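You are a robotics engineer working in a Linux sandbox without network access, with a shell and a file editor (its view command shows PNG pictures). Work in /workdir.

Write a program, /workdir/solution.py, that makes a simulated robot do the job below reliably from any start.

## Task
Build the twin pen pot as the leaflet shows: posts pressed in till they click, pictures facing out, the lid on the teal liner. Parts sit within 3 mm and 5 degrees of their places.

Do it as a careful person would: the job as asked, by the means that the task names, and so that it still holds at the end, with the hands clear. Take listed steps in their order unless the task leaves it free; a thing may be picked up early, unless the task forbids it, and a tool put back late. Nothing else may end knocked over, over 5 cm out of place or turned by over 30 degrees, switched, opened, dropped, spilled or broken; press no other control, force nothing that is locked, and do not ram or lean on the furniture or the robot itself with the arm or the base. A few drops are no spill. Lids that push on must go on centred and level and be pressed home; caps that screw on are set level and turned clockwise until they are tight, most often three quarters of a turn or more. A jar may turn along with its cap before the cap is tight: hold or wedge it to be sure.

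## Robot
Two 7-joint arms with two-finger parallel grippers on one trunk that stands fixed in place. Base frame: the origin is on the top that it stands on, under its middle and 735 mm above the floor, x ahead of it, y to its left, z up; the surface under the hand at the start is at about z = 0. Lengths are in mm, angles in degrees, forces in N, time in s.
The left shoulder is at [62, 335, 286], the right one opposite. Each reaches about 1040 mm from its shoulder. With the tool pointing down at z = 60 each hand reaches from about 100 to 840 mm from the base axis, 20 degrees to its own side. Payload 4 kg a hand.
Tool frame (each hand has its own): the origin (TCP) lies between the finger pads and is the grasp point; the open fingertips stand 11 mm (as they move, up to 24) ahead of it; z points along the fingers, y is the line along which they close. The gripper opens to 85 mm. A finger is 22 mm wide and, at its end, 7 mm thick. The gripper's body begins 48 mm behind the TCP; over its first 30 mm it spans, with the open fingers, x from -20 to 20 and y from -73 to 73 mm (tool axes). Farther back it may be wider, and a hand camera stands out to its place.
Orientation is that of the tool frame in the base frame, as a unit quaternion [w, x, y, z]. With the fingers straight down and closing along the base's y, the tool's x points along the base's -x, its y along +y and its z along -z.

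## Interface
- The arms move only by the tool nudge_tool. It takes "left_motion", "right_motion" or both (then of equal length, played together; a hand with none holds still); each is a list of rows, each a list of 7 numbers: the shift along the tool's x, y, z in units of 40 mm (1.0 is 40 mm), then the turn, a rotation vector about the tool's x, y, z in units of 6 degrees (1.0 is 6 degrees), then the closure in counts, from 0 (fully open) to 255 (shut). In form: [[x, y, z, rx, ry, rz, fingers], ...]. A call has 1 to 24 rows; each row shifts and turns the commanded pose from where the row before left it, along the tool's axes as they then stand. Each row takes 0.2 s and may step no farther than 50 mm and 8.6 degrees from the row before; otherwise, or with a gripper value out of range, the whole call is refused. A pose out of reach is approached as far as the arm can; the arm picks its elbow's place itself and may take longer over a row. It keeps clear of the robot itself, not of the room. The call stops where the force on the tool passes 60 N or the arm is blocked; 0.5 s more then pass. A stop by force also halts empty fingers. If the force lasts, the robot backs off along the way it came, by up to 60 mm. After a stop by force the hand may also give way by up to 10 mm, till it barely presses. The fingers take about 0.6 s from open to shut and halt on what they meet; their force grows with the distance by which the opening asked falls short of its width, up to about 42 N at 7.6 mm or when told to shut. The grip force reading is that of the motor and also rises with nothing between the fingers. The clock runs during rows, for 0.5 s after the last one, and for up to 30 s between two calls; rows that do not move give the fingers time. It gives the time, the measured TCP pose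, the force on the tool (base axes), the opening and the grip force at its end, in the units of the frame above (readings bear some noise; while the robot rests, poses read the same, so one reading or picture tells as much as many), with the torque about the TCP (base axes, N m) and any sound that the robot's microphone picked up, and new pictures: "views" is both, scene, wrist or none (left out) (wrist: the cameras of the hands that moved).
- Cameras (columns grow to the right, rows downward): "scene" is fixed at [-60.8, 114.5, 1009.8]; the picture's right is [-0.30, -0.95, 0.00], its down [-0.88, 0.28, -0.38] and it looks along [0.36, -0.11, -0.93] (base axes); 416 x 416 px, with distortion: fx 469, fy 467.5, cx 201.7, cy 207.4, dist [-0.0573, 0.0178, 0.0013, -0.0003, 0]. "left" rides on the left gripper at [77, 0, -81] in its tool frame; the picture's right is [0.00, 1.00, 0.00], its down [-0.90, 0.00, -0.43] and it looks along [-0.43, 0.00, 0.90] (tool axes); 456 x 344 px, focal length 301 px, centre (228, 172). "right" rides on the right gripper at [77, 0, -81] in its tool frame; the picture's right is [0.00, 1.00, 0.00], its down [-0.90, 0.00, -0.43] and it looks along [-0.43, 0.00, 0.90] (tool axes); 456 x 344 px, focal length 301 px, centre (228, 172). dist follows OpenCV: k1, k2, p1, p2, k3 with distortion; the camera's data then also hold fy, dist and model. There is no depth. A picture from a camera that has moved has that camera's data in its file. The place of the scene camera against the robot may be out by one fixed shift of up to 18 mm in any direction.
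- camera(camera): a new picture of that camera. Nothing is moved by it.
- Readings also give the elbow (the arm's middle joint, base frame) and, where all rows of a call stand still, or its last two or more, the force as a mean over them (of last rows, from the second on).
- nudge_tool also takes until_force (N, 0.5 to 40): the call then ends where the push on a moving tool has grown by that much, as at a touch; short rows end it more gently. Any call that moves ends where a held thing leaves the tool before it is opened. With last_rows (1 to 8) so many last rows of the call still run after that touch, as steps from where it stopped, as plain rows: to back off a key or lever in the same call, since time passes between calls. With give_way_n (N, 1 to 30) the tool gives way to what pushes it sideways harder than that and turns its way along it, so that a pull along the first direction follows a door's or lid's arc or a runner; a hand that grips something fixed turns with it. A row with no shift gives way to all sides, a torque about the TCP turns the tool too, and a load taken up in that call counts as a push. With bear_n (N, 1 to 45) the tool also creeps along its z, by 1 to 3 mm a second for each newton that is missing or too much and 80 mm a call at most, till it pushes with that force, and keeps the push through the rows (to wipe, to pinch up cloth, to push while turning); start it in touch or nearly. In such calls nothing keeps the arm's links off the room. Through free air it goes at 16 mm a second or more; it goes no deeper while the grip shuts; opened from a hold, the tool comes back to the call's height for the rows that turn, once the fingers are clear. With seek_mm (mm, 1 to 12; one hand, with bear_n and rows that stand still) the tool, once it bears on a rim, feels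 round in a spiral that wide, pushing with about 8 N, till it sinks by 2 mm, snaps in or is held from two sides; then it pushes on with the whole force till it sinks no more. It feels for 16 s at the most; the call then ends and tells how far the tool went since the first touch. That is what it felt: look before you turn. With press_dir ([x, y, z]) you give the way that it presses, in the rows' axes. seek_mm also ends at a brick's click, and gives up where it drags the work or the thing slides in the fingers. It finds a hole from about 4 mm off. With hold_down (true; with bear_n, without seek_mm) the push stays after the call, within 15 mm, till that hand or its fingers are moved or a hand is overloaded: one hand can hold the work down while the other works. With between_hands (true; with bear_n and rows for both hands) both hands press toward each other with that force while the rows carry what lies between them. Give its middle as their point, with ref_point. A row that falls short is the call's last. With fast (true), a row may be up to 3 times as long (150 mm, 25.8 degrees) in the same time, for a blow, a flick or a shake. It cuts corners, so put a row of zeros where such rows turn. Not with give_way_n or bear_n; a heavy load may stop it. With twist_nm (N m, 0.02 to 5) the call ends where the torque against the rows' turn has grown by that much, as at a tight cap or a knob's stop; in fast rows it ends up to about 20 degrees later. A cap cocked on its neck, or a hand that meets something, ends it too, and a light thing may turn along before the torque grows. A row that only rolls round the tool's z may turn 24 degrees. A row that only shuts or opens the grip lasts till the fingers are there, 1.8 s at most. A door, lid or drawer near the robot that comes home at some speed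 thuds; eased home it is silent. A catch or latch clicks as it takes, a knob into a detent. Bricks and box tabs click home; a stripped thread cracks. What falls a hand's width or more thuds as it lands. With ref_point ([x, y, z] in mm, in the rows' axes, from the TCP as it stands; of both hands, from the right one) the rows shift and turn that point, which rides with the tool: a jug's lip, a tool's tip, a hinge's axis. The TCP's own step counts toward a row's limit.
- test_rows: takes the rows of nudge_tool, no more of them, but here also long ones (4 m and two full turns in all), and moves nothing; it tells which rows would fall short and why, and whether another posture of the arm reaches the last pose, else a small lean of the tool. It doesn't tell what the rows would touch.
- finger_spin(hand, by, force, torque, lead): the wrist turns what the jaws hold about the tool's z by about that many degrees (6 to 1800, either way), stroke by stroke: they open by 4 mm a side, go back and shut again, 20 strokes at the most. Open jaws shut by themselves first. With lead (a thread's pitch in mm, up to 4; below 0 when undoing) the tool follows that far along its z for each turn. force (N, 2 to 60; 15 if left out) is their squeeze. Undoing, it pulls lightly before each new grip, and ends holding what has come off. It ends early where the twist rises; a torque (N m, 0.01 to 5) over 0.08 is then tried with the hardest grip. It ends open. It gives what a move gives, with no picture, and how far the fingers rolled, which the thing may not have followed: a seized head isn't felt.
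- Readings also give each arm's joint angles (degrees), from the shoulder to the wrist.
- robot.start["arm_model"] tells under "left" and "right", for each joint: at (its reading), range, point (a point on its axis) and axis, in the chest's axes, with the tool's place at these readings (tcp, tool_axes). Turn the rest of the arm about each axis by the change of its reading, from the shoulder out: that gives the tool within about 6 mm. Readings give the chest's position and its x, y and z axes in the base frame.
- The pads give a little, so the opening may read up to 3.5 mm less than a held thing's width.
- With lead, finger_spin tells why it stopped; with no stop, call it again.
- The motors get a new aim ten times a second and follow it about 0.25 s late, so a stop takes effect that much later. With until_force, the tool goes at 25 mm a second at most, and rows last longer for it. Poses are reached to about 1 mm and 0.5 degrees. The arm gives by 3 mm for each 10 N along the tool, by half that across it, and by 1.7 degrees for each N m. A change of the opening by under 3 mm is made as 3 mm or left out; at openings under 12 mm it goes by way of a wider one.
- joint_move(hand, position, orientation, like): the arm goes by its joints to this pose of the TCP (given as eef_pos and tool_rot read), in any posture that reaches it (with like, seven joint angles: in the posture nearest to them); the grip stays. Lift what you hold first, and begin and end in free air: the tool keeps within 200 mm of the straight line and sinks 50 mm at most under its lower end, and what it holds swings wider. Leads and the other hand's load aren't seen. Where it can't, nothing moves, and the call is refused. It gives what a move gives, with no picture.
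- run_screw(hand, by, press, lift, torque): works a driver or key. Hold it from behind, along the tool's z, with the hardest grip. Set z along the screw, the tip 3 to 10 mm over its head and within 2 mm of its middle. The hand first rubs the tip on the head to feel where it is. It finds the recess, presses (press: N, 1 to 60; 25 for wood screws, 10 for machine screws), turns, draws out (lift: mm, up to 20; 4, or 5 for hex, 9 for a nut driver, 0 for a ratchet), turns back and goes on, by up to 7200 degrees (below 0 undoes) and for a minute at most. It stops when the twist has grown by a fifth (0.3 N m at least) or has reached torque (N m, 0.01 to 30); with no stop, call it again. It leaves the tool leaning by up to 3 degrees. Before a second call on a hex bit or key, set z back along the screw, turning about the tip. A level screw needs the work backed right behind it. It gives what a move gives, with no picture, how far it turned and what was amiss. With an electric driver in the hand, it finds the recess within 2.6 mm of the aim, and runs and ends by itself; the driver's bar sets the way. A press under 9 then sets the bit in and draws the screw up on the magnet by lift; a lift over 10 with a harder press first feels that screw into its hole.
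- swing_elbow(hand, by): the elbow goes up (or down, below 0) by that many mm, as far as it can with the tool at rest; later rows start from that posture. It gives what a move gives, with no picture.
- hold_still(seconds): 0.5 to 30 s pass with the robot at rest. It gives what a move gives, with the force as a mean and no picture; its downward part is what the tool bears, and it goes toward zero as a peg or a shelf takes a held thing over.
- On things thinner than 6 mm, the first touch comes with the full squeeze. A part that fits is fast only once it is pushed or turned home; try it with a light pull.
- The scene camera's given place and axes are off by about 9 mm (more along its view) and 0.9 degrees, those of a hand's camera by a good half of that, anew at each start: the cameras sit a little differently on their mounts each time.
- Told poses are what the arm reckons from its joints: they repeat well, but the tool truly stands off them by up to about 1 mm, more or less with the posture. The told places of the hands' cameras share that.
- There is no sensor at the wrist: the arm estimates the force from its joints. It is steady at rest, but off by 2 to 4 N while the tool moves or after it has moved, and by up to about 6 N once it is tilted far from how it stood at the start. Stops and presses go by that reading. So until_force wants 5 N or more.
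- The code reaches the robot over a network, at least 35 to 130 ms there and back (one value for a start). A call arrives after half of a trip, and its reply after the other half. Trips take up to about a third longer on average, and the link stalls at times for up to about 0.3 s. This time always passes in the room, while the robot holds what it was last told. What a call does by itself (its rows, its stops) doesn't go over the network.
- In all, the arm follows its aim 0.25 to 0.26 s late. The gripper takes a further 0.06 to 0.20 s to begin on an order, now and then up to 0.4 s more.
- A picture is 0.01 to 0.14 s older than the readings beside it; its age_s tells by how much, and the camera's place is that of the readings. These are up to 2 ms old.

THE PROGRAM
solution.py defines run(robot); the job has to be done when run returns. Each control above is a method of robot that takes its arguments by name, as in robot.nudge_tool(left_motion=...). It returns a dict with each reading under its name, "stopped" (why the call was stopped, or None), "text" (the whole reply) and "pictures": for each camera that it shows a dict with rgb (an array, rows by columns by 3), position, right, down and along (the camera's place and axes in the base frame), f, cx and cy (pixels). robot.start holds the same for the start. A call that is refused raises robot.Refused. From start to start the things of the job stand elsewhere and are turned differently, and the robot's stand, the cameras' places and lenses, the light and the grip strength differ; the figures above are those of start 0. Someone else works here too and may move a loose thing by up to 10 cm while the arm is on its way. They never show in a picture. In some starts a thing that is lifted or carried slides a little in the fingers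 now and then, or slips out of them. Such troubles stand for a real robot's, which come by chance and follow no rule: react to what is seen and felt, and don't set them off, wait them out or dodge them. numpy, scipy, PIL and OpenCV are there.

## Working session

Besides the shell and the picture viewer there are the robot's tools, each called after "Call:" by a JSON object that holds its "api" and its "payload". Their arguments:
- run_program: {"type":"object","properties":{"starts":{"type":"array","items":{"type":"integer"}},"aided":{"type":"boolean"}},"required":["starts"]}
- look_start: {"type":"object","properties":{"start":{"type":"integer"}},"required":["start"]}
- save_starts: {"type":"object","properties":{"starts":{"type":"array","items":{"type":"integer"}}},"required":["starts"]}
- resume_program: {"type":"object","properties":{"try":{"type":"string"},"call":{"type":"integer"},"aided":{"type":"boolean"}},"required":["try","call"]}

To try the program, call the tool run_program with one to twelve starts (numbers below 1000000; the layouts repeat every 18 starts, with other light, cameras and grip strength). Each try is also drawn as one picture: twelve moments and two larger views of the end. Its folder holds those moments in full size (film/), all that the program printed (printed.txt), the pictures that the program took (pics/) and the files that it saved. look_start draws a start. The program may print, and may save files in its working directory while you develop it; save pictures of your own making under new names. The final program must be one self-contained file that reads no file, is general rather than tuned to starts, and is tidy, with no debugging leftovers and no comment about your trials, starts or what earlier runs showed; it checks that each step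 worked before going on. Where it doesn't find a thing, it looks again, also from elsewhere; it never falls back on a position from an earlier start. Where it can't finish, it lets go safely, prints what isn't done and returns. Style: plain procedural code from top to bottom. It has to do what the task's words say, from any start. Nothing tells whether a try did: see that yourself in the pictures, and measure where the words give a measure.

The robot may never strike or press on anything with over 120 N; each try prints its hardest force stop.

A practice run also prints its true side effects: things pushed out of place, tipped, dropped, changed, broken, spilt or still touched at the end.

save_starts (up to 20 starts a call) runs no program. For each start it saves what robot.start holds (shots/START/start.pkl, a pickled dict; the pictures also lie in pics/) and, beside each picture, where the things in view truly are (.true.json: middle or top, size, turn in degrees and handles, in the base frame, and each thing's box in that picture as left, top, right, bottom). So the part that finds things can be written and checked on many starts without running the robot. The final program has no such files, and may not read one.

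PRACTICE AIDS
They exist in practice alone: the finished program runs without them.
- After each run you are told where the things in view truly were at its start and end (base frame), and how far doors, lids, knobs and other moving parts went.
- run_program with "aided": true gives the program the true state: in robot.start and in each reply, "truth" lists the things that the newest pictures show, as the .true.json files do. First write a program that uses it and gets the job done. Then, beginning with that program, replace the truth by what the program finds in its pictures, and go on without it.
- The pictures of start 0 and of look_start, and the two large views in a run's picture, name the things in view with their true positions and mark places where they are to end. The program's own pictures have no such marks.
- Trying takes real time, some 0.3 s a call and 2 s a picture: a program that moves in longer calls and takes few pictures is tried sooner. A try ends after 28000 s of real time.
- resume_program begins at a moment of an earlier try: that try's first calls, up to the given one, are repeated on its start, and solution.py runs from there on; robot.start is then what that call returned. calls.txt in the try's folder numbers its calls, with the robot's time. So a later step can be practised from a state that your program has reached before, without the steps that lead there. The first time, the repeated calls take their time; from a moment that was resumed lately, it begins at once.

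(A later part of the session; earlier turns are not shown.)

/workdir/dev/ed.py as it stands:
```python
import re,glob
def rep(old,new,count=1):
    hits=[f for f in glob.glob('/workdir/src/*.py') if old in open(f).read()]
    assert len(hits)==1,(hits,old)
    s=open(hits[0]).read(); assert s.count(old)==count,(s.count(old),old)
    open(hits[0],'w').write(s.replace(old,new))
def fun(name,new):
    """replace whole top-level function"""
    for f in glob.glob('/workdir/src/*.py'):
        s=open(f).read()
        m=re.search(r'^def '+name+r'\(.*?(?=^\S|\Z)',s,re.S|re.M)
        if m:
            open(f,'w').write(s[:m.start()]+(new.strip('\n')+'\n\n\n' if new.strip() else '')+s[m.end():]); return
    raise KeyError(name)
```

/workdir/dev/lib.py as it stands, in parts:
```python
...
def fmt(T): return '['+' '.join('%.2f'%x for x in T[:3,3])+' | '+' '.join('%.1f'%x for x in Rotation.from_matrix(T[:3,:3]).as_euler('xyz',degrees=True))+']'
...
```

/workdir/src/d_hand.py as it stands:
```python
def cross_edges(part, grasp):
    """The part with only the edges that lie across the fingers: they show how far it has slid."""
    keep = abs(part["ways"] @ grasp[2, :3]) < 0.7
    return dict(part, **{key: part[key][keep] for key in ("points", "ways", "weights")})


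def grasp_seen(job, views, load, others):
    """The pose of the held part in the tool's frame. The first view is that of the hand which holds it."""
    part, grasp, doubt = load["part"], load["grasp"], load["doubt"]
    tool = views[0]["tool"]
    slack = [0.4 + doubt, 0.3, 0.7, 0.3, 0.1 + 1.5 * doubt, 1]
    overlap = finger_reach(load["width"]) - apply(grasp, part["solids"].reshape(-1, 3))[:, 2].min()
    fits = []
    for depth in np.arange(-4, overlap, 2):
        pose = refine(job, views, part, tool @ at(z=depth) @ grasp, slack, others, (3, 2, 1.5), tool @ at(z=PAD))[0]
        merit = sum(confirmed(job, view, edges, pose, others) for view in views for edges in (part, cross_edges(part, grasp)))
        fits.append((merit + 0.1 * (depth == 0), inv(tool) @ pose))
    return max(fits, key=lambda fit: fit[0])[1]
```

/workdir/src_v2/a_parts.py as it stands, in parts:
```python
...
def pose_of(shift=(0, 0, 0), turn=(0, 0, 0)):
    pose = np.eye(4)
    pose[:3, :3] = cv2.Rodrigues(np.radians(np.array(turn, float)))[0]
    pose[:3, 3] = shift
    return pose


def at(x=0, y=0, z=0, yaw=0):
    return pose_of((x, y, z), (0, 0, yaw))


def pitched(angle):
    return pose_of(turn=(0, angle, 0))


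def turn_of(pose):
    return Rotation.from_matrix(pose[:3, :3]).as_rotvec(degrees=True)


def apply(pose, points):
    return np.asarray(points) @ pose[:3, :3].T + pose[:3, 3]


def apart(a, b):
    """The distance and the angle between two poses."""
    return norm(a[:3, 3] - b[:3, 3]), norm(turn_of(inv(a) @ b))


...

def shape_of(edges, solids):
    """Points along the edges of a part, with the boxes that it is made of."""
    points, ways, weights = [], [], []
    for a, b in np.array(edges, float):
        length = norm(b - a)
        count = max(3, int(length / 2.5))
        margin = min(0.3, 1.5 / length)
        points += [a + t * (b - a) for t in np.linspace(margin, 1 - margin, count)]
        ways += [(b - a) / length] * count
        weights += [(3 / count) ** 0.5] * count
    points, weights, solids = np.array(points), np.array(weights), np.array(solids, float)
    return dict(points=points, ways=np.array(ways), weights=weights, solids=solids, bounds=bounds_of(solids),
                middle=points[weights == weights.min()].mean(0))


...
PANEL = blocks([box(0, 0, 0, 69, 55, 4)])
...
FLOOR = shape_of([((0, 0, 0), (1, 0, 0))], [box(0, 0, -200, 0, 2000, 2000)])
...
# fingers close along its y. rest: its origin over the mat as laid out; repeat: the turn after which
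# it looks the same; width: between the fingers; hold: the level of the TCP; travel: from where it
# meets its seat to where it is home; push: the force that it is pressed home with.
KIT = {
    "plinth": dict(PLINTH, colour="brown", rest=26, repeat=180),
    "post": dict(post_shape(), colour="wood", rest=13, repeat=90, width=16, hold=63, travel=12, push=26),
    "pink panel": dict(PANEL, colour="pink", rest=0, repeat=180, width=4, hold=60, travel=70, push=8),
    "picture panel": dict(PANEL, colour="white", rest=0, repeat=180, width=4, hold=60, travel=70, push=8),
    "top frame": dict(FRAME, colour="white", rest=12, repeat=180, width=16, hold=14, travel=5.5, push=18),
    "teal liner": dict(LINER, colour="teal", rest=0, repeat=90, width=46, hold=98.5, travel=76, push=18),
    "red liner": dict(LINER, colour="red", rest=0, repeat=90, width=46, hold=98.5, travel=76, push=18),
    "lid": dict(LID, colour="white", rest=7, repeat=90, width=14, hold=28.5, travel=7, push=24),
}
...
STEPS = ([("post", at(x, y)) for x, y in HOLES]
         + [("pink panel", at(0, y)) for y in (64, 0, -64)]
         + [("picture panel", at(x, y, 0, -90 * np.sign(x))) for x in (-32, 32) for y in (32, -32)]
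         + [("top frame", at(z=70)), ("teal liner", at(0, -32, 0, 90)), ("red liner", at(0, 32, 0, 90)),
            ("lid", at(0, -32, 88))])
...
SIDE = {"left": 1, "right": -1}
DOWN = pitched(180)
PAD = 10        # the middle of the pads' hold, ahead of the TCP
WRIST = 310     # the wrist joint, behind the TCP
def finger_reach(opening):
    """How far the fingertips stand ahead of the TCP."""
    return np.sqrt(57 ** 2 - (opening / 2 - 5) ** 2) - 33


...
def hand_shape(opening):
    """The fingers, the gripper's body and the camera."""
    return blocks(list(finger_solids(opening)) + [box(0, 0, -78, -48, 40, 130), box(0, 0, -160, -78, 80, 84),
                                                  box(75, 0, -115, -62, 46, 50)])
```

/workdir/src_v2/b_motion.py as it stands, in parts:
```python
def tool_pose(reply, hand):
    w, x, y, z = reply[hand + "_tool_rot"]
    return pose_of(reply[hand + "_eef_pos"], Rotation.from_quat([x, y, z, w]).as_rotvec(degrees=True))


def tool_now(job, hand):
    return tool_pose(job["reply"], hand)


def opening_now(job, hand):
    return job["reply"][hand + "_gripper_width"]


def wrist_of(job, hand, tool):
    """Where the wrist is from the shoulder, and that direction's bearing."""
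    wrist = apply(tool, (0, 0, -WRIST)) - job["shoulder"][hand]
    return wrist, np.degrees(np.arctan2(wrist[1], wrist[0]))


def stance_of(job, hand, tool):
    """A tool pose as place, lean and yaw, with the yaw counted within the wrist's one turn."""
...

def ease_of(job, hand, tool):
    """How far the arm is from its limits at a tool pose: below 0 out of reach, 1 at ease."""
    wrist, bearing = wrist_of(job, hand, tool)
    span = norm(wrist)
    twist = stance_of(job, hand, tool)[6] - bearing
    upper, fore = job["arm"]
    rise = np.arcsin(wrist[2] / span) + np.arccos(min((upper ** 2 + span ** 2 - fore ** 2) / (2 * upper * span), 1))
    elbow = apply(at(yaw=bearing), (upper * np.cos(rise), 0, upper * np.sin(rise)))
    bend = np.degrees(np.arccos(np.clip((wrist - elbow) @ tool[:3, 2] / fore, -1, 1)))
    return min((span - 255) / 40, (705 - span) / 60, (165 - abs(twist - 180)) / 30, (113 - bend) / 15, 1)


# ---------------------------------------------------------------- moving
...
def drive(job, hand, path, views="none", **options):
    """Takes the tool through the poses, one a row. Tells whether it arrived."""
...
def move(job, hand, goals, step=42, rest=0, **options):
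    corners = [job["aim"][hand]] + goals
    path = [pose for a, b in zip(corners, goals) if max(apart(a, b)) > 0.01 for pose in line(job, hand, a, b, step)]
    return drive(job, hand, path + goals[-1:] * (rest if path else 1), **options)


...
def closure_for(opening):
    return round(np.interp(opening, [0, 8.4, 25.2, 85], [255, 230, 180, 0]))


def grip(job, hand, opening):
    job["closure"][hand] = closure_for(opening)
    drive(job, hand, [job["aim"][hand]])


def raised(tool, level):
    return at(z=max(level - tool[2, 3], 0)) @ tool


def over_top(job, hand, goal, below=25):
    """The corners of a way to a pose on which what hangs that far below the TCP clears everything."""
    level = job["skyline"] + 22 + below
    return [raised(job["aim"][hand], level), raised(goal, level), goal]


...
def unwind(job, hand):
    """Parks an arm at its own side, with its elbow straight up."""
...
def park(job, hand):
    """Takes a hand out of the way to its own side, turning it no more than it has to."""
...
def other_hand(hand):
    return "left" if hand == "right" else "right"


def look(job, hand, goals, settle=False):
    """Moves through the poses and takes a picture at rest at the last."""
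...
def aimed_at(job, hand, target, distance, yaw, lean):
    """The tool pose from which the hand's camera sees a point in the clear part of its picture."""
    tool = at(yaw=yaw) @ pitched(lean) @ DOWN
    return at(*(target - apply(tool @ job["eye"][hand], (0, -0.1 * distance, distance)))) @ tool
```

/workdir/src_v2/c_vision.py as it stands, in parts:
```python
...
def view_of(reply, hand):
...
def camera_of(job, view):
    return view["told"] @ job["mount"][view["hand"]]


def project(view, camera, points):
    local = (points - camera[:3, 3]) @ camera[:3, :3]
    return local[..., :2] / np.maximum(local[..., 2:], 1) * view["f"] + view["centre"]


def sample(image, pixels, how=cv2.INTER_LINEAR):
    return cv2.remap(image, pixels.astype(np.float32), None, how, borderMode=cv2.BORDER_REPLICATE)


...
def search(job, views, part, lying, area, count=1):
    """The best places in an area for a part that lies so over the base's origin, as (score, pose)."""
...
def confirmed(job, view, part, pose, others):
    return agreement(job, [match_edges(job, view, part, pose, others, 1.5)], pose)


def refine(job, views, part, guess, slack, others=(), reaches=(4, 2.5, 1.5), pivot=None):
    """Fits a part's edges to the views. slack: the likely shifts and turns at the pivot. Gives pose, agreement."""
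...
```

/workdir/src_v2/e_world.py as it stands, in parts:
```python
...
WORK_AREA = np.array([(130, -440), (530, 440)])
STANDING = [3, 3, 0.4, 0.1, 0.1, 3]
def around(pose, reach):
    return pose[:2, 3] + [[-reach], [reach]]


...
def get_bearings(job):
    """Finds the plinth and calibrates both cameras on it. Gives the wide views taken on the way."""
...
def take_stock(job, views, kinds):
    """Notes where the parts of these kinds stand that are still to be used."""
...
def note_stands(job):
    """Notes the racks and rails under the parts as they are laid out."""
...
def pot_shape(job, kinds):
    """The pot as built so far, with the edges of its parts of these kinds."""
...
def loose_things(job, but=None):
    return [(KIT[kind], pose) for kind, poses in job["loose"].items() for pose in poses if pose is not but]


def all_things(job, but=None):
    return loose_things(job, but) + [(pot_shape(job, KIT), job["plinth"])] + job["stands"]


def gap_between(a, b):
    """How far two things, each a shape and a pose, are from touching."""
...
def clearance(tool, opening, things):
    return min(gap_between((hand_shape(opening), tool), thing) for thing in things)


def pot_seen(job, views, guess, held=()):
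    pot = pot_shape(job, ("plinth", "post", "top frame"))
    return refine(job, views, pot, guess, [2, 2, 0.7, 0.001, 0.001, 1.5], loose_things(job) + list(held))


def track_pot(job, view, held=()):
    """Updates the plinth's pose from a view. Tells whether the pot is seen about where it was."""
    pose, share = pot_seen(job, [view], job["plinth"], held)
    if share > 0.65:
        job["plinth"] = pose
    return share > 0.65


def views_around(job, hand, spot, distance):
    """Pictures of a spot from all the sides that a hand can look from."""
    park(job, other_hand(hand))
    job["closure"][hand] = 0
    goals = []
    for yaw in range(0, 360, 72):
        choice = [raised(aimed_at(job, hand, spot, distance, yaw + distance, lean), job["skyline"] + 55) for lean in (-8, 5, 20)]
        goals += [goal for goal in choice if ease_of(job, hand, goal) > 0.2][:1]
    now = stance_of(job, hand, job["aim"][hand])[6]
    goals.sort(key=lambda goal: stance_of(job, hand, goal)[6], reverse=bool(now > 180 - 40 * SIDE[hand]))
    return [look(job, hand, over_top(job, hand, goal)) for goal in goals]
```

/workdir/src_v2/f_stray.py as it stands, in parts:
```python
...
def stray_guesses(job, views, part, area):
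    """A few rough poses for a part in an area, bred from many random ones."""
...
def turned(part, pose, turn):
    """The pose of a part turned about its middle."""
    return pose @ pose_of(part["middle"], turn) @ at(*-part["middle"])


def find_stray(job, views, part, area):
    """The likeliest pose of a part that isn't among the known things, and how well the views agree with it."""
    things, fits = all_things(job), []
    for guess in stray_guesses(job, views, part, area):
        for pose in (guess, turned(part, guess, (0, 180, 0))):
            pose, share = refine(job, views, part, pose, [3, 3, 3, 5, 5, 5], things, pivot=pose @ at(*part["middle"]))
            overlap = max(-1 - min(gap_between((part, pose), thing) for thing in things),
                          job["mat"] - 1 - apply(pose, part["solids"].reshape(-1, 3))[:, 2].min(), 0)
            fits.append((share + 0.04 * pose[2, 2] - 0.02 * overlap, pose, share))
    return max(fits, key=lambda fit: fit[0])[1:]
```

```bash
cd /workdir && cat > /tmp/e.py <<'EOF'
exec(open('/workdir/dev/ed.py').read())
fun('grasp_seen','''
def grasp_seen(job, views, load, others=()):
    """The pose of the held part in the tool's frame. The first view is that of the hand which holds it."""
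    part, grasp, tool = load["part"], load["grasp"], views[0]["tool"]
    slack = [0.4 + 2 * load["doubt"], 0.3, 0.7, 0.3, 0.1 + load["doubt"], 1]
    overlap = finger_reach(load["width"]) - levels_of(part, grasp)[0]
    fits = []
    for slide in range(2 * round((overlap - load["depth"]) / 2) - 4, int(overlap) + 1, 2):
        pose = refine(job, views, part, tool @ at(z=slide) @ grasp, slack, others, (3, 2, 1.5), tool @ at(z=PAD))[0]
        merit = sum(confirmed(job, view, edges, pose, others)
                    for view in views for edges in (part, cross_edges(part, grasp)))
        fits.append((merit + 0.1 * (slide == 0), inv(tool) @ pose))
    return max(fits, key=lambda fit: fit[0])[1]
''')
rep('''def shape_of(edges, solids):''','''def levels_of(part, pose):
    """The least and the greatest z of a part at a pose."""
    spans = part["solids"] * pose[2, :3]
    return pose[2, 3] + spans.min(1).sum(1).min(), pose[2, 3] + spans.max(1).sum(1).max()


def shape_of(edges, solids):''')
rep('''def apart(a, b):''','''def tilt_of(pose):
    return np.degrees(np.arccos(np.clip(pose[2, 2], -1, 1)))


def apart(a, b):''')
fun('ease_of','''
def ease_of(job, hand, tool):
    """How far the arm is from its limits at a tool pose: below 0 out of reach, 1 at ease."""
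    wrist, bearing = wrist_of(job, hand, tool)
    span = norm(wrist)
    upper, fore = job["arm"]
    rise = np.arcsin(wrist[2] / span) + np.arccos(min((upper ** 2 + span ** 2 - fore ** 2) / (2 * upper * span), 1))
    forearm = (wrist - apply(at(yaw=bearing), (upper * np.cos(rise), 0, upper * np.sin(rise)))) @ tool[:3, :3]
    bend, roll = np.degrees(np.arctan2([norm(forearm[:2]), forearm[1]], [forearm[2], forearm[0]]))
    twist = max(abs(roll), abs(stance_of(job, hand, tool)[6] - bearing - 180))
    return min((span - 255) / 40, (705 - span) / 60, (165 - twist) / 30, (113 - bend) / 15, (bend - 8) / 12, 1)
''')
fun('over_top','''
def over_top(job, hand, goal):
    """The corners of a way to a pose on which the hand and its load clear everything."""
    load = job["loads"].get(hand)
    level = job["skyline"] + 22 + (max(np.ptp(load["part"]["bounds"][:, 2]) + 12, 50) if load else 25)
    return [raised(job["aim"][hand], level), raised(goal, level), goal]
''')
rep('''            overlap = max(-1 - min(gap_between((part, pose), thing) for thing in things),
                          job["mat"] - 1 - apply(pose, part["solids"].reshape(-1, 3))[:, 2].min(), 0)
            fits.append((share + 0.04 * pose[2, 2] - 0.02 * overlap, pose, share))
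    return max(fits, key=lambda fit: fit[0])[1:]
''','''            pass
''')
fun('find_stray','''
def find_stray(job, views, part, area, hunch):
    """The likeliest pose of a part that isn't among the known things, and how well the views agree with it."""
    things, fits = all_things(job), [(0, hunch, 0)]
    known = [apply(pose, other["middle"]) for other, pose in loose_things(job) + built_things(job)]
    guesses = [turned(part, guess, (0, flip, 0)) for guess in stray_guesses(job, views, part, area) for flip in (0, 180)]
    for guess in guesses + [hunch]:
        pose, share = refine(job, views, part, guess, [3, 3, 3, 5, 5, 5], things, pivot=guess @ at(*part["middle"]))
        gap = min([levels_of(part, pose)[0] - job["mat"]] + [gap_between((part, pose), thing) for thing in things])
        if norm(known - apply(pose, part["middle"]), axis=1).min() > 6:
            fits.append((share + 0.04 * pose[2, 2] + 0.02 * min(gap + 1, 0), pose, share))
    return max(fits, key=lambda fit: fit[0])[1:]


def blue_sky(job, view, pose):
    """Above 0 if a view shows the picture upright on a panel's +y face, below 0 if it shows otherwise."""
    camera = camera_of(job, view)
    spots = [[(x, 2, z) for x in range(-14, 15, 2)] for z in (54, 15, 66)]
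    colours = sample(view["image"], project(view, camera, apply(pose, spots))) + 4
    sky, field, margin = np.median(np.log(colours[..., 2] / colours[..., 0]), axis=1)
    sight_line = apply(inv(pose), camera[:3, 3])
    return (sky - max(field, margin) - 0.12) * max(sight_line[1] / norm(sight_line) - 0.1, 0)


def picture_forward(job, views, pose):
    """The pose of a picture panel that has its picture upright on its +y face."""
    poses = [turned(PANEL, pose, turn) for turn in ((0, 0, 0), (0, 0, 180), (0, 180, 0), (180, 0, 0))]
    return max(poses, key=lambda pose: sum(blue_sky(job, view, pose) for view in views))


def locate(job, kind, place, spot):
    """Looks for a missing part, first around a spot and then all over, and notes it as the next to take."""
    part, pose = KIT[kind], job["plinth"] @ place
    for spot in [spot] + [(x, y) for y in (0, -260, 260) for x in (380, 230)]:
        target = at(*np.clip(spot[:2], *WORK_AREA), job["mat"])
        hand = "left" if target[1, 3] > 0 else "right"
        for distance, reach, least in ((380, 220, 0.5), (260, 30, 0.7)):
            views = views_around(job, hand, target[:3, 3], distance)
            pose, share = find_stray(job, views, part, np.minimum(around(target, reach), WORK_AREA[1]),
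                                     pose if reach < 100 else job["plinth"] @ place)
            target = pose @ at(*part["middle"])
            if share < least:
                break
        else:
            if tilt_of(pose) < 2:
                pose = at(*target[:3, 3], turn_of(pose)[2]) @ at(*-part["middle"])
            job["loose"][kind].insert(0, picture_forward(job, views, pose) if kind == "picture panel" else pose)
            return note_skyline(job)
    raise RuntimeError(f"the {kind} can't be found")
''')
rep('''def all_things(job, but=None):''','''def built_things(job):
    return [(KIT[kind], job["plinth"] @ place) for kind, place in [("plinth", at())] + job["built"]]


def note_skyline(job):
    job["skyline"] = max(levels_of(*thing)[1] for thing in loose_things(job) + built_things(job))


def all_things(job, but=None):''')
fun('views_around','''
def views_around(job, hand, spot, distance):
    """Pictures of a spot from all the sides that a hand can look from."""
    park(job, other_hand(hand))
    job["closure"][hand] = 0
    goals = []
    for yaw in range(distance, distance + 360, 72):
        choice = [raised(aimed_at(job, hand, spot, distance, yaw, lean), job["skyline"] + 80) for lean in (-8, 5, 20)]
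        goals += [goal for goal in choice if ease_of(job, hand, goal) > 0.2][:1]
    now = stance_of(job, hand, job["aim"][hand])[6]
    goals.sort(key=lambda goal: stance_of(job, hand, goal)[6], reverse=bool(now > 180 - 40 * SIDE[hand]))
    return [look(job, hand, over_top(job, hand, goal)) for goal in goals or [job["aim"][hand]]]


def find_pot(job, hand):
    """Looks for the pot from all sides, with a hand that is free, when it isn't where it was."""
    was = job["plinth"]
    for distance in (330, 420):
        views = views_around(job, hand, was[:3, 3], distance)
        guesses = [guess if apart(guess, was)[1] < 90 else guess @ at(yaw=180)
                   for _, guess in search(job, views, KIT["plinth"], at(z=was[2, 3]), around(was, 130), 2)]
        pose, share = max((pot_seen(job, views, guess) for guess in guesses + [was]), key=lambda fit: fit[1])
        if share > 0.6:
            job["plinth"] = pose
            return park(job, hand)
    raise RuntimeError("the pot can't be found")


def free_spot(job):
    """The place on the mat that is farthest from all the things around it."""
    taken = np.vstack([apply(pose, part["points"])[:, :2] for part, pose in all_things(job) if part is not FLOOR])
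    spots = np.array(list(itertools.product(*np.linspace(taken.min(0) + 70, taken.max(0) - 70, 40).T)))
    room = cKDTree(taken).query(spots)[0] - norm(spots - WORK_AREA.mean(0), axis=1) / 10
    return at(*spots[room.argmax()], job["mat"])
''')
EOF
python3 /tmp/e.py
cat > src/g_job.py <<'EOF'

# ---------------------------------------------------------------- taking a part

STANDOFF = 45


def holding_of(part, square, width, depth, lean=0, shift=0):
    """The tool's pose on a part: square to it but for a lean, with the fingertips that deep along it."""
    middle = apply(inv(square), part["middle"])
    pads = levels_of(part, inv(square))[0] + depth - finger_reach(width) + PAD - abs(lean) / 8
    return square @ at(middle[0] + shift, middle[1], pads) @ pitched(lean) @ at(z=-PAD)


def load_of(hand, kind, pose, holding, width, depth):
    return dict(hand=hand, kind=kind, part=KIT[kind], tool=pose @ holding, grasp=inv(holding), width=width,
                depth=depth, doubt=0.3 if tilt_of(pose) > 1 else 0, place=None)


def hover_of(job, tool):
    return raised(tool @ at(z=-STANDOFF), job["skyline"] + 47)


def access(job, hand, tool, width, things):
    """How easily and with how much room a hand gets to a pose: 0 if it doesn't, 3 at best."""
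    ease = min(ease_of(job, hand, raised(tool, level)) for level in (0, job["skyline"] + 120))
    if ease <= 0 or tilt_of(tool @ DOWN) > 60 or apply(tool, (0, 0, -WRIST))[0] > WORK_AREA[1, 0] + 50:
        return 0
    back = tool @ at(z=-STANDOFF)
    room = min(clearance(pose, width + 14, things) for pose in (tool, tool @ at(z=-20), back, at(z=30) @ back))
    return ease + min(room / 4, 2) if room > 0.5 else 0


def plan_grasp(job, kind, pose, place):
    """Chooses the hand and the way round that it takes a part by its top and sets it in. Gives the load to be."""
    part, things = KIT[kind], all_things(job, pose)
    width, turns = part["width"], range(0, 360, part["repeat"])
    for depth in np.linspace(part["depth"], 6, 3):
        options = [(0, None)]
        for hand, lean in itertools.product(SIDE, (0, -8, 8)):
            holding = holding_of(part, DOWN, width, depth, lean)
            takes, puts = ({yaw: end @ at(yaw=yaw) @ holding for yaw in turns} for end in (pose, job["plinth"] @ place))
            taking, putting = ({yaw: access(job, hand, tools[yaw], width, things) for yaw in turns} for tools in (takes, puts))
            for take, put in itertools.product(turns, turns):
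                if taking[take] and putting[put] and (kind != "picture panel" or put == take):
                    stances = np.array([stance_of(job, hand, tool) for tool in (job["aim"][hand], takes[take], puts[put])])
                    effort = abs(np.diff(stances[:, 6])).sum() / 500 + norm(stances[1, :3] - stances[0, :3]) / 1000
                    load = load_of(hand, kind, pose @ at(yaw=take), holding, width, depth)
                    options.append((3 + taking[take] + putting[put] - effort - abs(lean) / 20,
                                    dict(load, place=place @ at(yaw=put))))
        if options[1:]:
            return max(options, key=lambda option: option[0])[1]
    return None


def ways_to_pass(load):
    """The poses, in the frame of a held part, in which the other hand has room to take it by its top."""
    part, giver = load["part"], (hand_shape(load["width"] + 14), inv(load["grasp"]))
    holding = holding_of(part, DOWN, part["width"], part["depth"])
    flips = (0, 180) if load["kind"] in ("pink panel", "top frame") else (0,)
    tools = [turned(part, at(yaw=yaw), (0, flip, 0)) @ holding for yaw in range(0, 360, part["repeat"]) for flip in flips]
    return [tool for tool in tools if (load["grasp"] @ tool)[2, 2] < 0.4
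            and min(clearance(tool @ at(z=-back), part["width"] + 14, [giver]) for back in (0, 25, 50)) > 3]


def plan_any_grasp(job, kind, pose):
    """Chooses a grasp for a part that can't be taken by its top. Gives the load to be."""
    part, things = KIT[kind], all_things(job, pose)
    options = [(0, None)]
    for turn, depth, lean, shift in itertools.product(Rotation.create_group("O").as_rotvec(degrees=True),
                                                      (32, 14, 5), (0, -15, 15), (0, -15, 15)):
        square = pose_of(turn=turn)
        length, width, height = abs(np.ptp(part["bounds"], axis=0) @ square[:3, :3]).round()
        holding = holding_of(part, square, width, depth, lean, shift)
        for hand in SIDE if width < 71 and depth < height + 12 else ():
            merit = access(job, hand, pose @ holding, width, things)
            if merit:
                load = load_of(hand, kind, pose, holding, width, depth)
                merit += 1 + 3 * bool(ways_to_pass(load)) + min(depth, height) / 10 - (abs(lean) + abs(shift)) / 30
                options.append((merit, load))
    return max(options, key=lambda option: option[0])[1]


def side_station(job, hand):
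    """Where a hand stands to see from the side what the other one holds over the pot."""
    return aimed_at(job, hand, apply(job["plinth"], (0, 0, 85)), 390, 180 + 54 * SIDE[hand], -40)


def make_room(job, load):
    """Parks the other hand, unless it stands well away at its station and is needed there."""
    helper = other_hand(load["hand"])
    standing_by = "panel" in load["kind"] and apart(job["aim"][helper], side_station(job, helper))[0] < 20
    if not standing_by or norm((job["aim"][helper] - load["tool"])[:2, 3]) < 350:
        park(job, helper)


def sight(job, view, kind, pose):
    """Looks for a loose part near where it was last seen. Gives its pose or None."""
    part, guess = KIT[kind], pose
    if tilt_of(pose) < 1:
        guess = search(job, [view], part, at(z=pose[2, 3]), around(pose, 8))[0][1]
    found, share = refine(job, [view], part, guess, STANDING, all_things(job, pose),
                          pivot=at(*apply(guess, part["middle"])))
    if share < 0.55:
        return None
    return min((found @ at(yaw=yaw) for yaw in range(0, 360, part["repeat"])), key=lambda p: apart(p, pose)[1])


def read_panel(job, load, pose):
    """Looks at one face of a standing picture panel. Gives its pose with the picture on its +y face, or None."""
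    aside = pose[:3, 1] * (-75 if pose[0, 1] > 0 else 75)
    view = look(job, load["hand"], over_top(job, load["hand"], at(*aside[:2], 30) @ hover_of(job, load["tool"])))
    found = sight(job, view, "picture panel", pose)
    return None if found is None else picture_forward(job, [view], found)


def holds(job, load):
    if job["closure"][load["hand"]] < 255 or not -2 < opening_now(job, load["hand"]) - load["width"] < 2.5:
        job["loads"].pop(load["hand"], None)
    return load["hand"] in job["loads"]


def close_on(job, load):
    """Goes in from the standoff and grips. Tells whether the part is held; if not, the hand is back out."""
    hand, tool = load["hand"], load["tool"]
    if move(job, hand, [tool @ at(z=-STANDOFF)], 20) and move(job, hand, [tool], 5, until_force=7):
        grip(job, hand, 0)
        job["loads"][hand] = load
        if holds(job, load):
            miss = inv(tool_now(job, hand)) @ tool
            load["grasp"] = at(miss[0, 3], 0, miss[2, 3]) @ pitched(turn_of(miss)[1]) @ load["grasp"]
            return True
    let_go(job, load)
    return False


def let_go(job, load):
    """Opens a hand and draws it back along its fingers."""
    hand = load["hand"]
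    grip(job, hand, load["width"] + 12)
    job["loads"].pop(hand, None)
    move(job, hand, [job["aim"][hand] @ at(z=-STANDOFF)], 15)


def take(job, kind, place):
    """Grips the next loose part of a kind. Gives the load, or None if the part wasn't there to take."""
    stock, hover = job["loose"][kind], None
    for looks in range(4):
        load = plan_grasp(job, kind, stock[0], place) or plan_any_grasp(job, kind, stock[0])
        if not load:
            raise RuntimeError(f"the {kind} lies where the fingers can't get at it")
        hand = job["busy"] = load["hand"]
        hover = hover_of(job, load["tool"])
        if looks == 3 or looks and max(apart(job["aim"][hand], hover)) < 6:
            break
        make_room(job, load)
        job["closure"][hand] = closure_for(load["width"] + 14)
        if kind == "picture panel" and not looks and tilt_of(stock[0]) < 1:
            stock[0] = read_panel(job, load, stock[0])
        else:
            stock[0] = sight(job, look(job, hand, over_top(job, hand, hover)), kind, stock[0])
        if stock[0] is None:
            break
    seen = stock.pop(0) is not None and max(apart(job["aim"][hand], hover)) < 6
    return load if seen and close_on(job, load) else None


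def set_down(job, load):
    """Puts the held part down square on a free spot of the mat."""
    hand, part, grasp = load["hand"], load["part"], load["grasp"]
    square = DOWN @ np.round(pose_of(turn=turn_of(grasp)))
    spot, things = free_spot(job) @ at(z=-levels_of(part, square)[0]), all_things(job)[:-1]
    poses = [spot @ at(yaw=yaw) @ square for yaw in range(0, 360, 30)]
    tool = max(poses, key=lambda pose: min(20 * ease_of(job, hand, pose @ inv(grasp)),
                                           clearance(pose @ inv(grasp), load["width"] + 14, things),
                                           *[gap_between((part, pose), thing) for thing in things])) @ inv(grasp)
    park(job, other_hand(hand))
    move(job, hand, over_top(job, hand, at(z=25) @ tool), 30)
    move(job, hand, [at(z=-12) @ tool], 2, until_force=6)
    move(job, hand, [at(z=1) @ job["aim"][hand]], 2)
    let_go(job, load)


def looks_hollow(job, view, pose):
    """Whether a view of a liner's top shows its rim, brighter than the inside."""
    spots = [[(x * size, y * size, 88) for x, y in itertools.product((-1, -0.5, 0, 0.5, 1), repeat=2)
              if max(abs(x), abs(y)) == 1] for size in (22, 18)]
    light = np.log(sample(view["image"], project(view, camera_of(job, view), apply(pose, spots))).sum(2) + 12)
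    return np.mean(light[0] - light[1]) > 0.1


def plan_meeting(job, load):
    """The poses of the giving and the taking hand for passing a part over, or None."""
    giver, taker = load["hand"], other_hand(load["hand"])
    spot = raised(free_spot(job), job["skyline"] + 130)
    options = [(0, None)]
    for way, lean, yaw in itertools.product(ways_to_pass(load), (30, 45, 60, 75, 90), range(0, 360, 90)):
        give = spot @ pose_of(turn=(-SIDE[giver] * lean, 0, 0)) @ at(yaw=yaw) @ DOWN
        get = give @ load["grasp"] @ way
        ease = min(ease_of(job, hand, tool @ at(z=-back)) for hand, tool in ((giver, give), (taker, get)) for back in (0, 100))
        if ease > 0 and get[1, 2] * SIDE[giver] > 0.4 and get[2, 2] < 0.1:
            crosswise = abs(give[:3, 1] @ get[:3, 1]) < 0.5
            options.append((3 + ease + crosswise - max(tilt_of(give @ DOWN), tilt_of(get @ DOWN)) / 45, (give, get)))
    return max(options, key=lambda option: option[0])[1]


def hand_over(job, load, place):
    """Passes a part that is held by its side to the other hand, which takes it by its top. Gives the new load."""
    giver, taker, kind, part = load["hand"], other_hand(load["hand"]), load["kind"], load["part"]
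    holding = holding_of(part, DOWN, part["width"], part["depth"])
    move(job, giver, [at(z=16) @ job["aim"][giver]], 6)
    for _ in range(3):
        meeting = plan_meeting(job, load)
        if not meeting or not holds(job, load):
            break
        park(job, taker)
        way = inv(meeting[0] @ load["grasp"]) @ meeting[1]
        views = [look(job, giver, over_top(job, giver, meeting[0]))]
        if not holds(job, load):
            break
        load["grasp"] = grasp_seen(job, views, load)
        pose, fingers = views[0]["tool"] @ load["grasp"], [(hand_shape(load["width"]), views[0]["tool"])]
        job["closure"][taker] = closure_for(part["width"] + 14)
        aside = at(*meeting[0][:3, 2] * 75 * (kind == "picture panel"))
        views.append(look(job, taker, [aside @ pose @ way @ at(z=-back) for back in (140, 70)]))
        upright = picture_forward(job, views, pose) if kind == "picture panel" else pose
        if "liner" in kind and not looks_hollow(job, views[1], refine(job, views[1:], part, pose, [2] * 6, fingers)[0]):
            upright = turned(part, pose, (0, 180, 0))
        load["grasp"] = inv(views[0]["tool"]) @ upright
        if apart(upright, pose)[1] > 90:
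            move(job, taker, [job["aim"][taker] @ at(z=-70)])
            continue
        view = look(job, taker, [pose @ way @ at(z=-STANDOFF)])
        tool = refine(job, [view], part, pose, [1, 2, 1, 1, 0.2, 2], fingers, pivot=pose @ way)[0] @ way
        turns = [turn_of(way @ inv(holding))[2]] if kind == "picture panel" else range(0, 360, part["repeat"])
        taken = dict(load_of(taker, kind, tool @ inv(holding), holding, part["width"], part["depth"]),
                     place=max((place @ at(yaw=yaw) for yaw in turns),
                               key=lambda put: access(job, taker, job["plinth"] @ put @ holding, part["width"], all_things(job))))
        if close_on(job, taken):
            let_go(job, load)
            move(job, giver, [job["aim"][giver] @ at(z=-70)])
            park(job, giver)
            job["busy"] = taker
            return taken
        move(job, taker, [job["aim"][taker] @ at(z=-70)])
    return None


# ---------------------------------------------------------------- setting a part in

HOVER = 3
SUPPORTS = {"post": ["plinth"], "pink panel": ["post"], "picture panel": ["post"], "top frame": ["plinth", "post"],
            "teal liner": ["top frame"], "red liner": ["top frame"], "lid": ["teal liner"]}
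PROBES = [(0, 0), (0, 0), (0.7, 0), (-0.7, 0), (0, 0.6), (0, -0.6), (1.4, 0), (-1.4, 0), (2.2, 0), (-2.2, 0)]


def side_view(job, load, held):
    """The other hand's picture of the load, with its camera placed by the pot."""
    helper = other_hand(load["hand"])
    station = side_station(job, helper)
    job["closure"][helper] = 0
    view = look(job, helper, [station if apart(job["aim"][helper], station)[0] > 20 else job["aim"][helper]])
    view["told"] = job["plinth"] @ inv(pot_seen(job, [view], job["plinth"], held)[0]) @ view["told"]
    return view


def measure(job, load, view):
    """Finds the held part and its seat in a view, and so the tool's pose with the part home."""
    held = [(load["part"], view["tool"] @ load["grasp"]), (dict(solids=view["fingers"]), view["tool"])]
    if not holds(job, load) or not track_pot(job, view, held):
        return False
    views = [view, side_view(job, load, held)] if "panel" in load["kind"] or load["doubt"] else [view]
    load["grasp"] = grasp_seen(job, views, load, held[1:])
    held[0] = (load["part"], view["tool"] @ load["grasp"])
    support = refine(job, [view], pot_shape(job, SUPPORTS[load["kind"]]), job["plinth"],
                     [0.7, 0.7, 0.05, 0.001, 0.001, 1], loose_things(job) + held, (3, 1.5))[0]
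    load["home"] = support @ load["place"] @ inv(load["grasp"])
    return True


def carry(job, load):
    """Lifts the part out and brings it high over its seat. Tells whether it got there."""
    hand = load["hand"]
    move(job, hand, [at(z=16) @ job["aim"][hand]], 6)
    for again in (False, True):
        if not holds(job, load):
            break
        if again:
            find_pot(job, other_hand(hand))
        way = over_top(job, hand, job["plinth"] @ load["place"] @ inv(load["grasp"]))
        if measure(job, load, look(job, hand, way[:2])):
            return True
    return False


def short_of_home(job, load):
    return tool_now(job, load["hand"])[2, 3] - load["home"][2, 3]


def line_up(job, load):
    """Brings the part just over the mouth of its seat. Tells whether a picture shows it there."""
    hand = load["hand"]
    lift = at(z=load["part"]["travel"] + HOVER)
    if short_of_home(job, load) > lift[2, 3] + 10:
        move(job, hand, [raised(load["home"], job["aim"][hand][2, 3] - 5), at(z=1) @ lift @ load["home"]], 5, until_force=8)
    for allowed in (1, 1, 1, 2):
        view = look(job, hand, [lift @ load["home"]], settle=True)
        if not measure(job, load, view):
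            break
        if max(apart(view["tool"], lift @ load["home"])) < allowed:
            return True
    return False


def lower_in(job, load, offset):
    """Lowers the part into its seat with a slight circling. Tells how far short of home it stopped."""
    travel, home = load["part"]["travel"], load["home"] @ at(*offset)
    heights = travel + np.array([2.5, 1.8, 1.2, 0.7, 0.3, -0.1, -0.5, -0.9, -1.4, -2, -3])
    path = [at(0.4 * np.cos(2.2 * k), 0.4 * np.sin(2.2 * k), z) @ home for k, z in enumerate(heights)]
    rest = np.r_[np.linspace(heights[-1], 2, int(travel / 4.5) + 1)[1:], np.arange(1, -3.1, -1)]
    drive(job, load["hand"], path + [at(z=z) @ home for z in rest], until_force=6)
    return short_of_home(job, load)


def press(job, hand, force):
    """Pushes straight down until the force has grown by about that much, and eases off again."""
    move(job, hand, [at(z=-3 - 0.36 * force) @ job["aim"][hand]], 1.2, until_force=min(force, 40))
    move(job, hand, [raised(job["aim"][hand], tool_now(job, hand)[2, 3])], 6)


def awaits_click(job, kind):
    return kind == "post" and not any("snap" in text or "click" in text for text in job["heard"])


def push_through(job, load):
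    """Pushes a part that has entered a tight seat on, with up to 40 N."""
    hand = load["hand"]
    move(job, hand, [at(z=-short_of_home(job, load)) @ job["aim"][hand]], 3, until_force=40)
    if short_of_home(job, load) > 1.5 and job["reply"][hand + "_contact_force"][2] < 35:
        press(job, hand, 40 - job["reply"][hand + "_contact_force"][2])
    return short_of_home(job, load)


def insert(job, load):
    """Sets the held part into its seat. Tells whether it went in."""
    hand, part = load["hand"], load["part"]
    for offset in PROBES:
        if not line_up(job, load):
            break
        short = lower_in(job, load, offset)
        if 2 < short < part["travel"] - 1.8:
            short = push_through(job, load)
        if short < min(part["travel"] / 2, 4):
            return True
        move(job, hand, [raised(job["aim"][hand], load["home"][2, 3] + part["travel"] + HOVER)], 8)
        load["doubt"] = 0.3
    return False


def tamp(job, kind, place):
    """Presses a part that sits in its seat home with the fingertips. Tells whether it is felt to be home."""
    part, opening = KIT[kind], 38 if "liner" in kind else 0
    load = plan_grasp(job, kind, job["plinth"] @ place, place)
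    if not load:
        return False
    hand = job["busy"] = load["hand"]
    load["home"] = job["plinth"] @ load["place"] @ at(z=part["bounds"][1, 2] + finger_reach(opening)) @ DOWN
    over = at(z=part["travel"] + 10) @ load["home"]
    park(job, other_hand(hand))
    move(job, hand, over_top(job, hand, over)[:2])
    grip(job, hand, opening)
    move(job, hand, [over], 20)
    move(job, hand, [at(z=-0.6 * part["push"]) @ load["home"]], 3, until_force=40)
    short = short_of_home(job, load)
    move(job, hand, [at(z=30) @ job["aim"][hand]], 10)
    return abs(short) < 2.2


def press_home(job, load, place):
    """Presses the part home and lets go of it. Tells whether it is felt to be home."""
    hand, kind = load["hand"], load["kind"]
    press(job, hand, load["part"]["push"])
    if awaits_click(job, kind):
        press(job, hand, 38)
    sure = abs(short_of_home(job, load)) < 1.5 and not awaits_click(job, kind)
    let_go(job, load)
    return sure or tamp(job, kind, place)


def in_seat(job, kind, place, pose):
    """Whether a loose part has entered its seat, the right way round."""
    turns = [0] if kind == "picture panel" else range(0, 360, KIT[kind]["repeat"])
    offset = inv(job["plinth"] @ place) @ pose
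    return (norm(offset[:2, 3]) < 2 and offset[2, 3] < KIT[kind]["travel"] - 2
            and min(apart(offset, at(yaw=yaw))[1] for yaw in turns) < 4)


def in_place(job, kind, place):
    """Whether a picture, taken with the hand clear of it, shows the part at its place in the pot."""
    hand, part = job["busy"], KIT[kind]
    view = look(job, hand, [at(z=25) @ job["aim"][hand]])
    return (track_pot(job, view, [(part, job["plinth"] @ place)])
            and refine(job, [view], part, job["plinth"] @ place, [0.4] * 6, all_things(job), (2, 1.5))[1] > 0.5)


def fit_part(job, kind, place):
    """Fetches a part and sets it in, looking for it again whenever it gets lost on the way."""
    stock = job["loose"][kind]
    job["heard"] = []
    for attempt in range(7):
        straighten_arms(job)
        if attempt or not stock:
            locate(job, kind, place, job["spot"])
        if in_seat(job, kind, place, stock[0]):
            stock.pop(0)
            home = tamp(job, kind, place)
        else:
            load = take(job, kind, place)
            if load and load["place"] is None:
                load = hand_over(job, load, place)
            home = load and carry(job, load) and insert(job, load) and press_home(job, load, place)
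        if home and in_place(job, kind, place):
            return
        empty_hands(job)
        job["spot"] = job["aim"][job["busy"]][:3, 3]
        move(job, job["busy"], [at(z=40) @ job["aim"][job["busy"]]], 20)
    raise RuntimeError(f"the {kind} won't go in")


def straighten_arms(job):
    """Resets an arm whose elbow has wandered far to the side."""
    for hand in SIDE:
        if abs(job["reply"][hand + "_joint angles"][2]) > 60:
            park(job, hand)
            unwind(job, hand)


def empty_hands(job):
    for load in list(job["loads"].values()):
        if holds(job, load):
            set_down(job, load)


def build(job):
    for hand in SIDE:
        unwind(job, hand)
    take_stock(job, get_bearings(job), dict(STEPS))
    note_stands(job)
    for kind, place in STEPS:
        note_skyline(job)
        fit_part(job, kind, place)
        job["built"].append((kind, place))
        if awaits_click(job, kind):
            print("Not sure: a post is down in its hole, but no click was heard")


def run(robot):
    start = robot.start
    joints = {hand: np.array(start["arm_model"][hand]["point"]) + start["chest position"] for hand in SIDE}
    job = dict(robot=robot, reply=start, heard=[], built=[], loose={}, loads={}, stands=[], skyline=100,
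               spot=WORK_AREA.mean(0), shoulder={hand: joints[hand][1] for hand in SIDE},
               arm=norm(np.diff(joints["left"][[1, 3, 5]], axis=0), axis=1),
               aim={hand: tool_pose(start, hand) for hand in SIDE},
               closure={hand: 0 for hand in SIDE},
               eye={hand: inv(tool_pose(start, hand)) @ view_of(start, hand)["told"] for hand in SIDE},
               mount={hand: at() for hand in SIDE})
    try:
        build(job)
    except (RuntimeError, robot.Refused) as trouble:
        print(f"Not done: {trouble}. Still to set in:", ", ".join(kind for kind, _ in STEPS[len(job["built"]):]))
        empty_hands(job)
    for hand in SIDE:
        park(job, hand)
EOF
cat > /tmp/e.py <<'EOF'
exec(open('/workdir/dev/ed.py').read())
rep('width=16, hold=63,','width=16, depth=36.5,')
rep('width=4, hold=60,','width=4, depth=33,',2)
rep('width=16, hold=14,','width=16, depth=16,')
rep('width=46, hold=98.5,','width=46, depth=10.5,',2)
rep('width=14, hold=28.5,','width=14, depth=13,')
rep('''hold: the level of the TCP; travel: from where it
# meets''','''depth: how far they reach past its top; travel: from
# where it meets''')
EOF
python3 /tmp/e.py; python3 - <<'EOF'
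exec(open('/workdir/dev/lib.py').read())
for k,p in KIT.items():
    if 'depth' in p: print(k,fmt(holding_of(p,DOWN,p['width'],p['depth'])),fmt(holding_of(p,DOWN,p['width'],p['depth'],8)),p['middle'])
print(fmt(at(z=63 - PAD + 1) @ pitched(8) @ at(z=PAD) @ DOWN))
D=pickle.load(open('/workdir/runs/012_start2/log.pkl','rb'))
stands=None
for name,n,st,a in D['calls']:
    if name!='fit_part': continue
    st['arm']=np.array([420.86,314.39]); st['loads']={}
    if stands is None: note_stands(st); stands=st['stands']
    st['stands']=stands; note_skyline(st)
    t=time.time(); L=plan_grasp(st,a[0],st['loose'][a[0]][0],a[1])
    print(a[0],'%.2f s'%(time.time()-t),L and (L['hand'],L['depth'],fmt(L['tool']),fmt(st['plinth']@L['place']@inv(L['grasp']))),fmt(free_spot(st))[:16],round(st['skyline']))
EOF
```

```text
post [-0.00 -0.00 62.92 | 180.0 0.0 180.0] [1.39 -0.00 63.82 | 180.0 -8.0 180.0] [-0. -0. 35.]
pink panel [-0.00 0.00 59.92 | 180.0 0.0 180.0] [1.39 0.00 60.82 | 180.0 -8.0 180.0] [ 0.   0.  34.5]
picture panel [-0.00 0.00 59.92 | 180.0 0.0 180.0] [1.39 0.00 60.82 | 180.0 -8.0 180.0] [ 0.   0.  34.5]
top frame [-0.00 -0.00 13.92 | 180.0 0.0 180.0] [1.39 -0.00 14.82 | 180.0 -8.0 180.0] [ 0. -0.  3.]
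teal liner [-0.00 0.00 98.58 | 180.0 0.0 180.0] [1.39 0.00 99.49 | 180.0 -8.0 180.0] [ 0.  0. 44.]
red liner [-0.00 0.00 98.58 | 180.0 0.0 180.0] [1.39 0.00 99.49 | 180.0 -8.0 180.0] [ 0.  0. 44.]
lid [-0.00 -0.00 28.46 | 180.0 0.0 180.0] [1.39 -0.00 29.37 | 180.0 -8.0 180.0] [-0.  -0.   1.5]
[1.39 0.00 63.90 | 180.0 -8.0 180.0]
post 0.58 s ('left', np.float64(36.5), '[335.00 280.00 85.34 | 180.0 0.0 90.0]', '[342.08 33.66 98.34 | 180.0 0.0 90.1]') [389.15 -48.36 9 98
post 0.44 s ('left', np.float64(36.5), '[281.39 328.00 86.24 | 180.0 8.0 -0.0]', '[278.81 33.75 99.27 | -180.0 8.0 0.1]') [389.15 -48.36 9 111
post 0.56 s ('left', np.float64(36.5), '[280.00 277.61 86.24 | -180.0 8.0 -90.0]', '[341.73 96.53 99.14 | -180.0 8.0 -89.5]') [389.15 -48.36 9 111
post 0.52 s ('left', np.float64(36.5), '[335.00 328.00 85.34 | 180.0 0.0 -0.0]', '[278.29 97.87 98.31 | -180.0 -0.0 0.6]') [389.15 -48.36 9 111
post 0.69 s ('left', np.float64(36.5), '[281.39 232.00 86.24 | 180.0 8.0 -0.0]', '[342.88 162.73 99.20 | -180.0 8.0 0.7]') [389.15 -48.36 9 111
post 0.67 s ('left', np.float64(36.5), '[335.00 232.00 85.34 | 180.0 0.0 90.0]', '[278.41 161.83 98.57 | 180.0 -0.0 90.5]') [389.15 -48.36 9 111
pink panel 0.26 s ('right', np.float64(33.0), '[445.00 -261.00 69.34 | -180.0 0.0 -90.0]', '[310.39 162.27 95.07 | -180.0 -0.0 0.3]') [389.15 -48.36 9 111
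pink panel 0.36 s ('right', np.float64(33.0), '[325.00 -262.00 69.34 | 180.0 0.0 90.0]', '[310.89 98.66 94.85 | -180.0 -0.0 0.6]') [389.15 -48.36 9 110
pink panel 0.30 s ('right', np.float64(33.0), '[385.00 -261.00 69.34 | 180.0 0.0 90.0]', '[310.99 34.38 94.86 | -180.0 0.0 0.6]') [389.15 -48.36 9 110
picture panel 0.32 s ('right', np.float64(33.0), '[445.00 -169.00 69.34 | 180.0 0.0 90.0]', '[277.63 130.24 94.97 | -180.0 -0.0 90.6]') [389.15 -48.36 9 111
picture panel 0.34 s ('right', np.float64(33.0), '[325.00 -170.00 69.34 | 180.0 0.0 90.0]', '[279.32 66.94 94.51 | -180.0 -0.0 90.6]') [389.15 -48.36 9 110
picture panel 0.29 s ('right', np.float64(33.0), '[265.00 -168.61 70.24 | 180.0 8.0 90.0]', '[342.27 130.07 95.47 | 180.0 8.0 -89.4]') [389.15 -48.36 9 110
picture panel 0.30 s ('right', np.float64(33.0), '[385.00 -169.00 69.34 | -180.0 0.0 -90.0]', '[343.02 66.98 95.10 | -180.0 -0.0 90.5]') [389.15 -48.36 9 111
top frame 0.16 s ('left', np.float64(16.0), '[434.00 254.00 35.34 | 180.0 0.0 -0.0]', '[310.76 98.58 118.65 | -180.0 0.0 0.6]') [389.15 -48.36 9 110
teal liner 0.40 s ('left', np.float64(10.5), '[434.00 45.00 108.00 | 180.0 0.0 -0.0]', '[310.85 66.61 134.21 | -180.0 0.0 0.3]') [388.33 -48.36 9 112
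red liner 0.38 s ('left', np.float64(10.5), '[434.00 123.00 108.00 | -180.0 0.0 -90.0]', '[310.58 130.73 134.49 | 180.0 0.0 -89.6]') [393.00 -48.36 9 124
lid 0.25 s ('left', np.float64(13.0), '[255.00 -260.61 44.78 | -180.0 -8.0 -90.0]', '[310.54 68.37 152.83 | 180.0 -8.0 -89.8]') [393.00 -48.36 9 123
```

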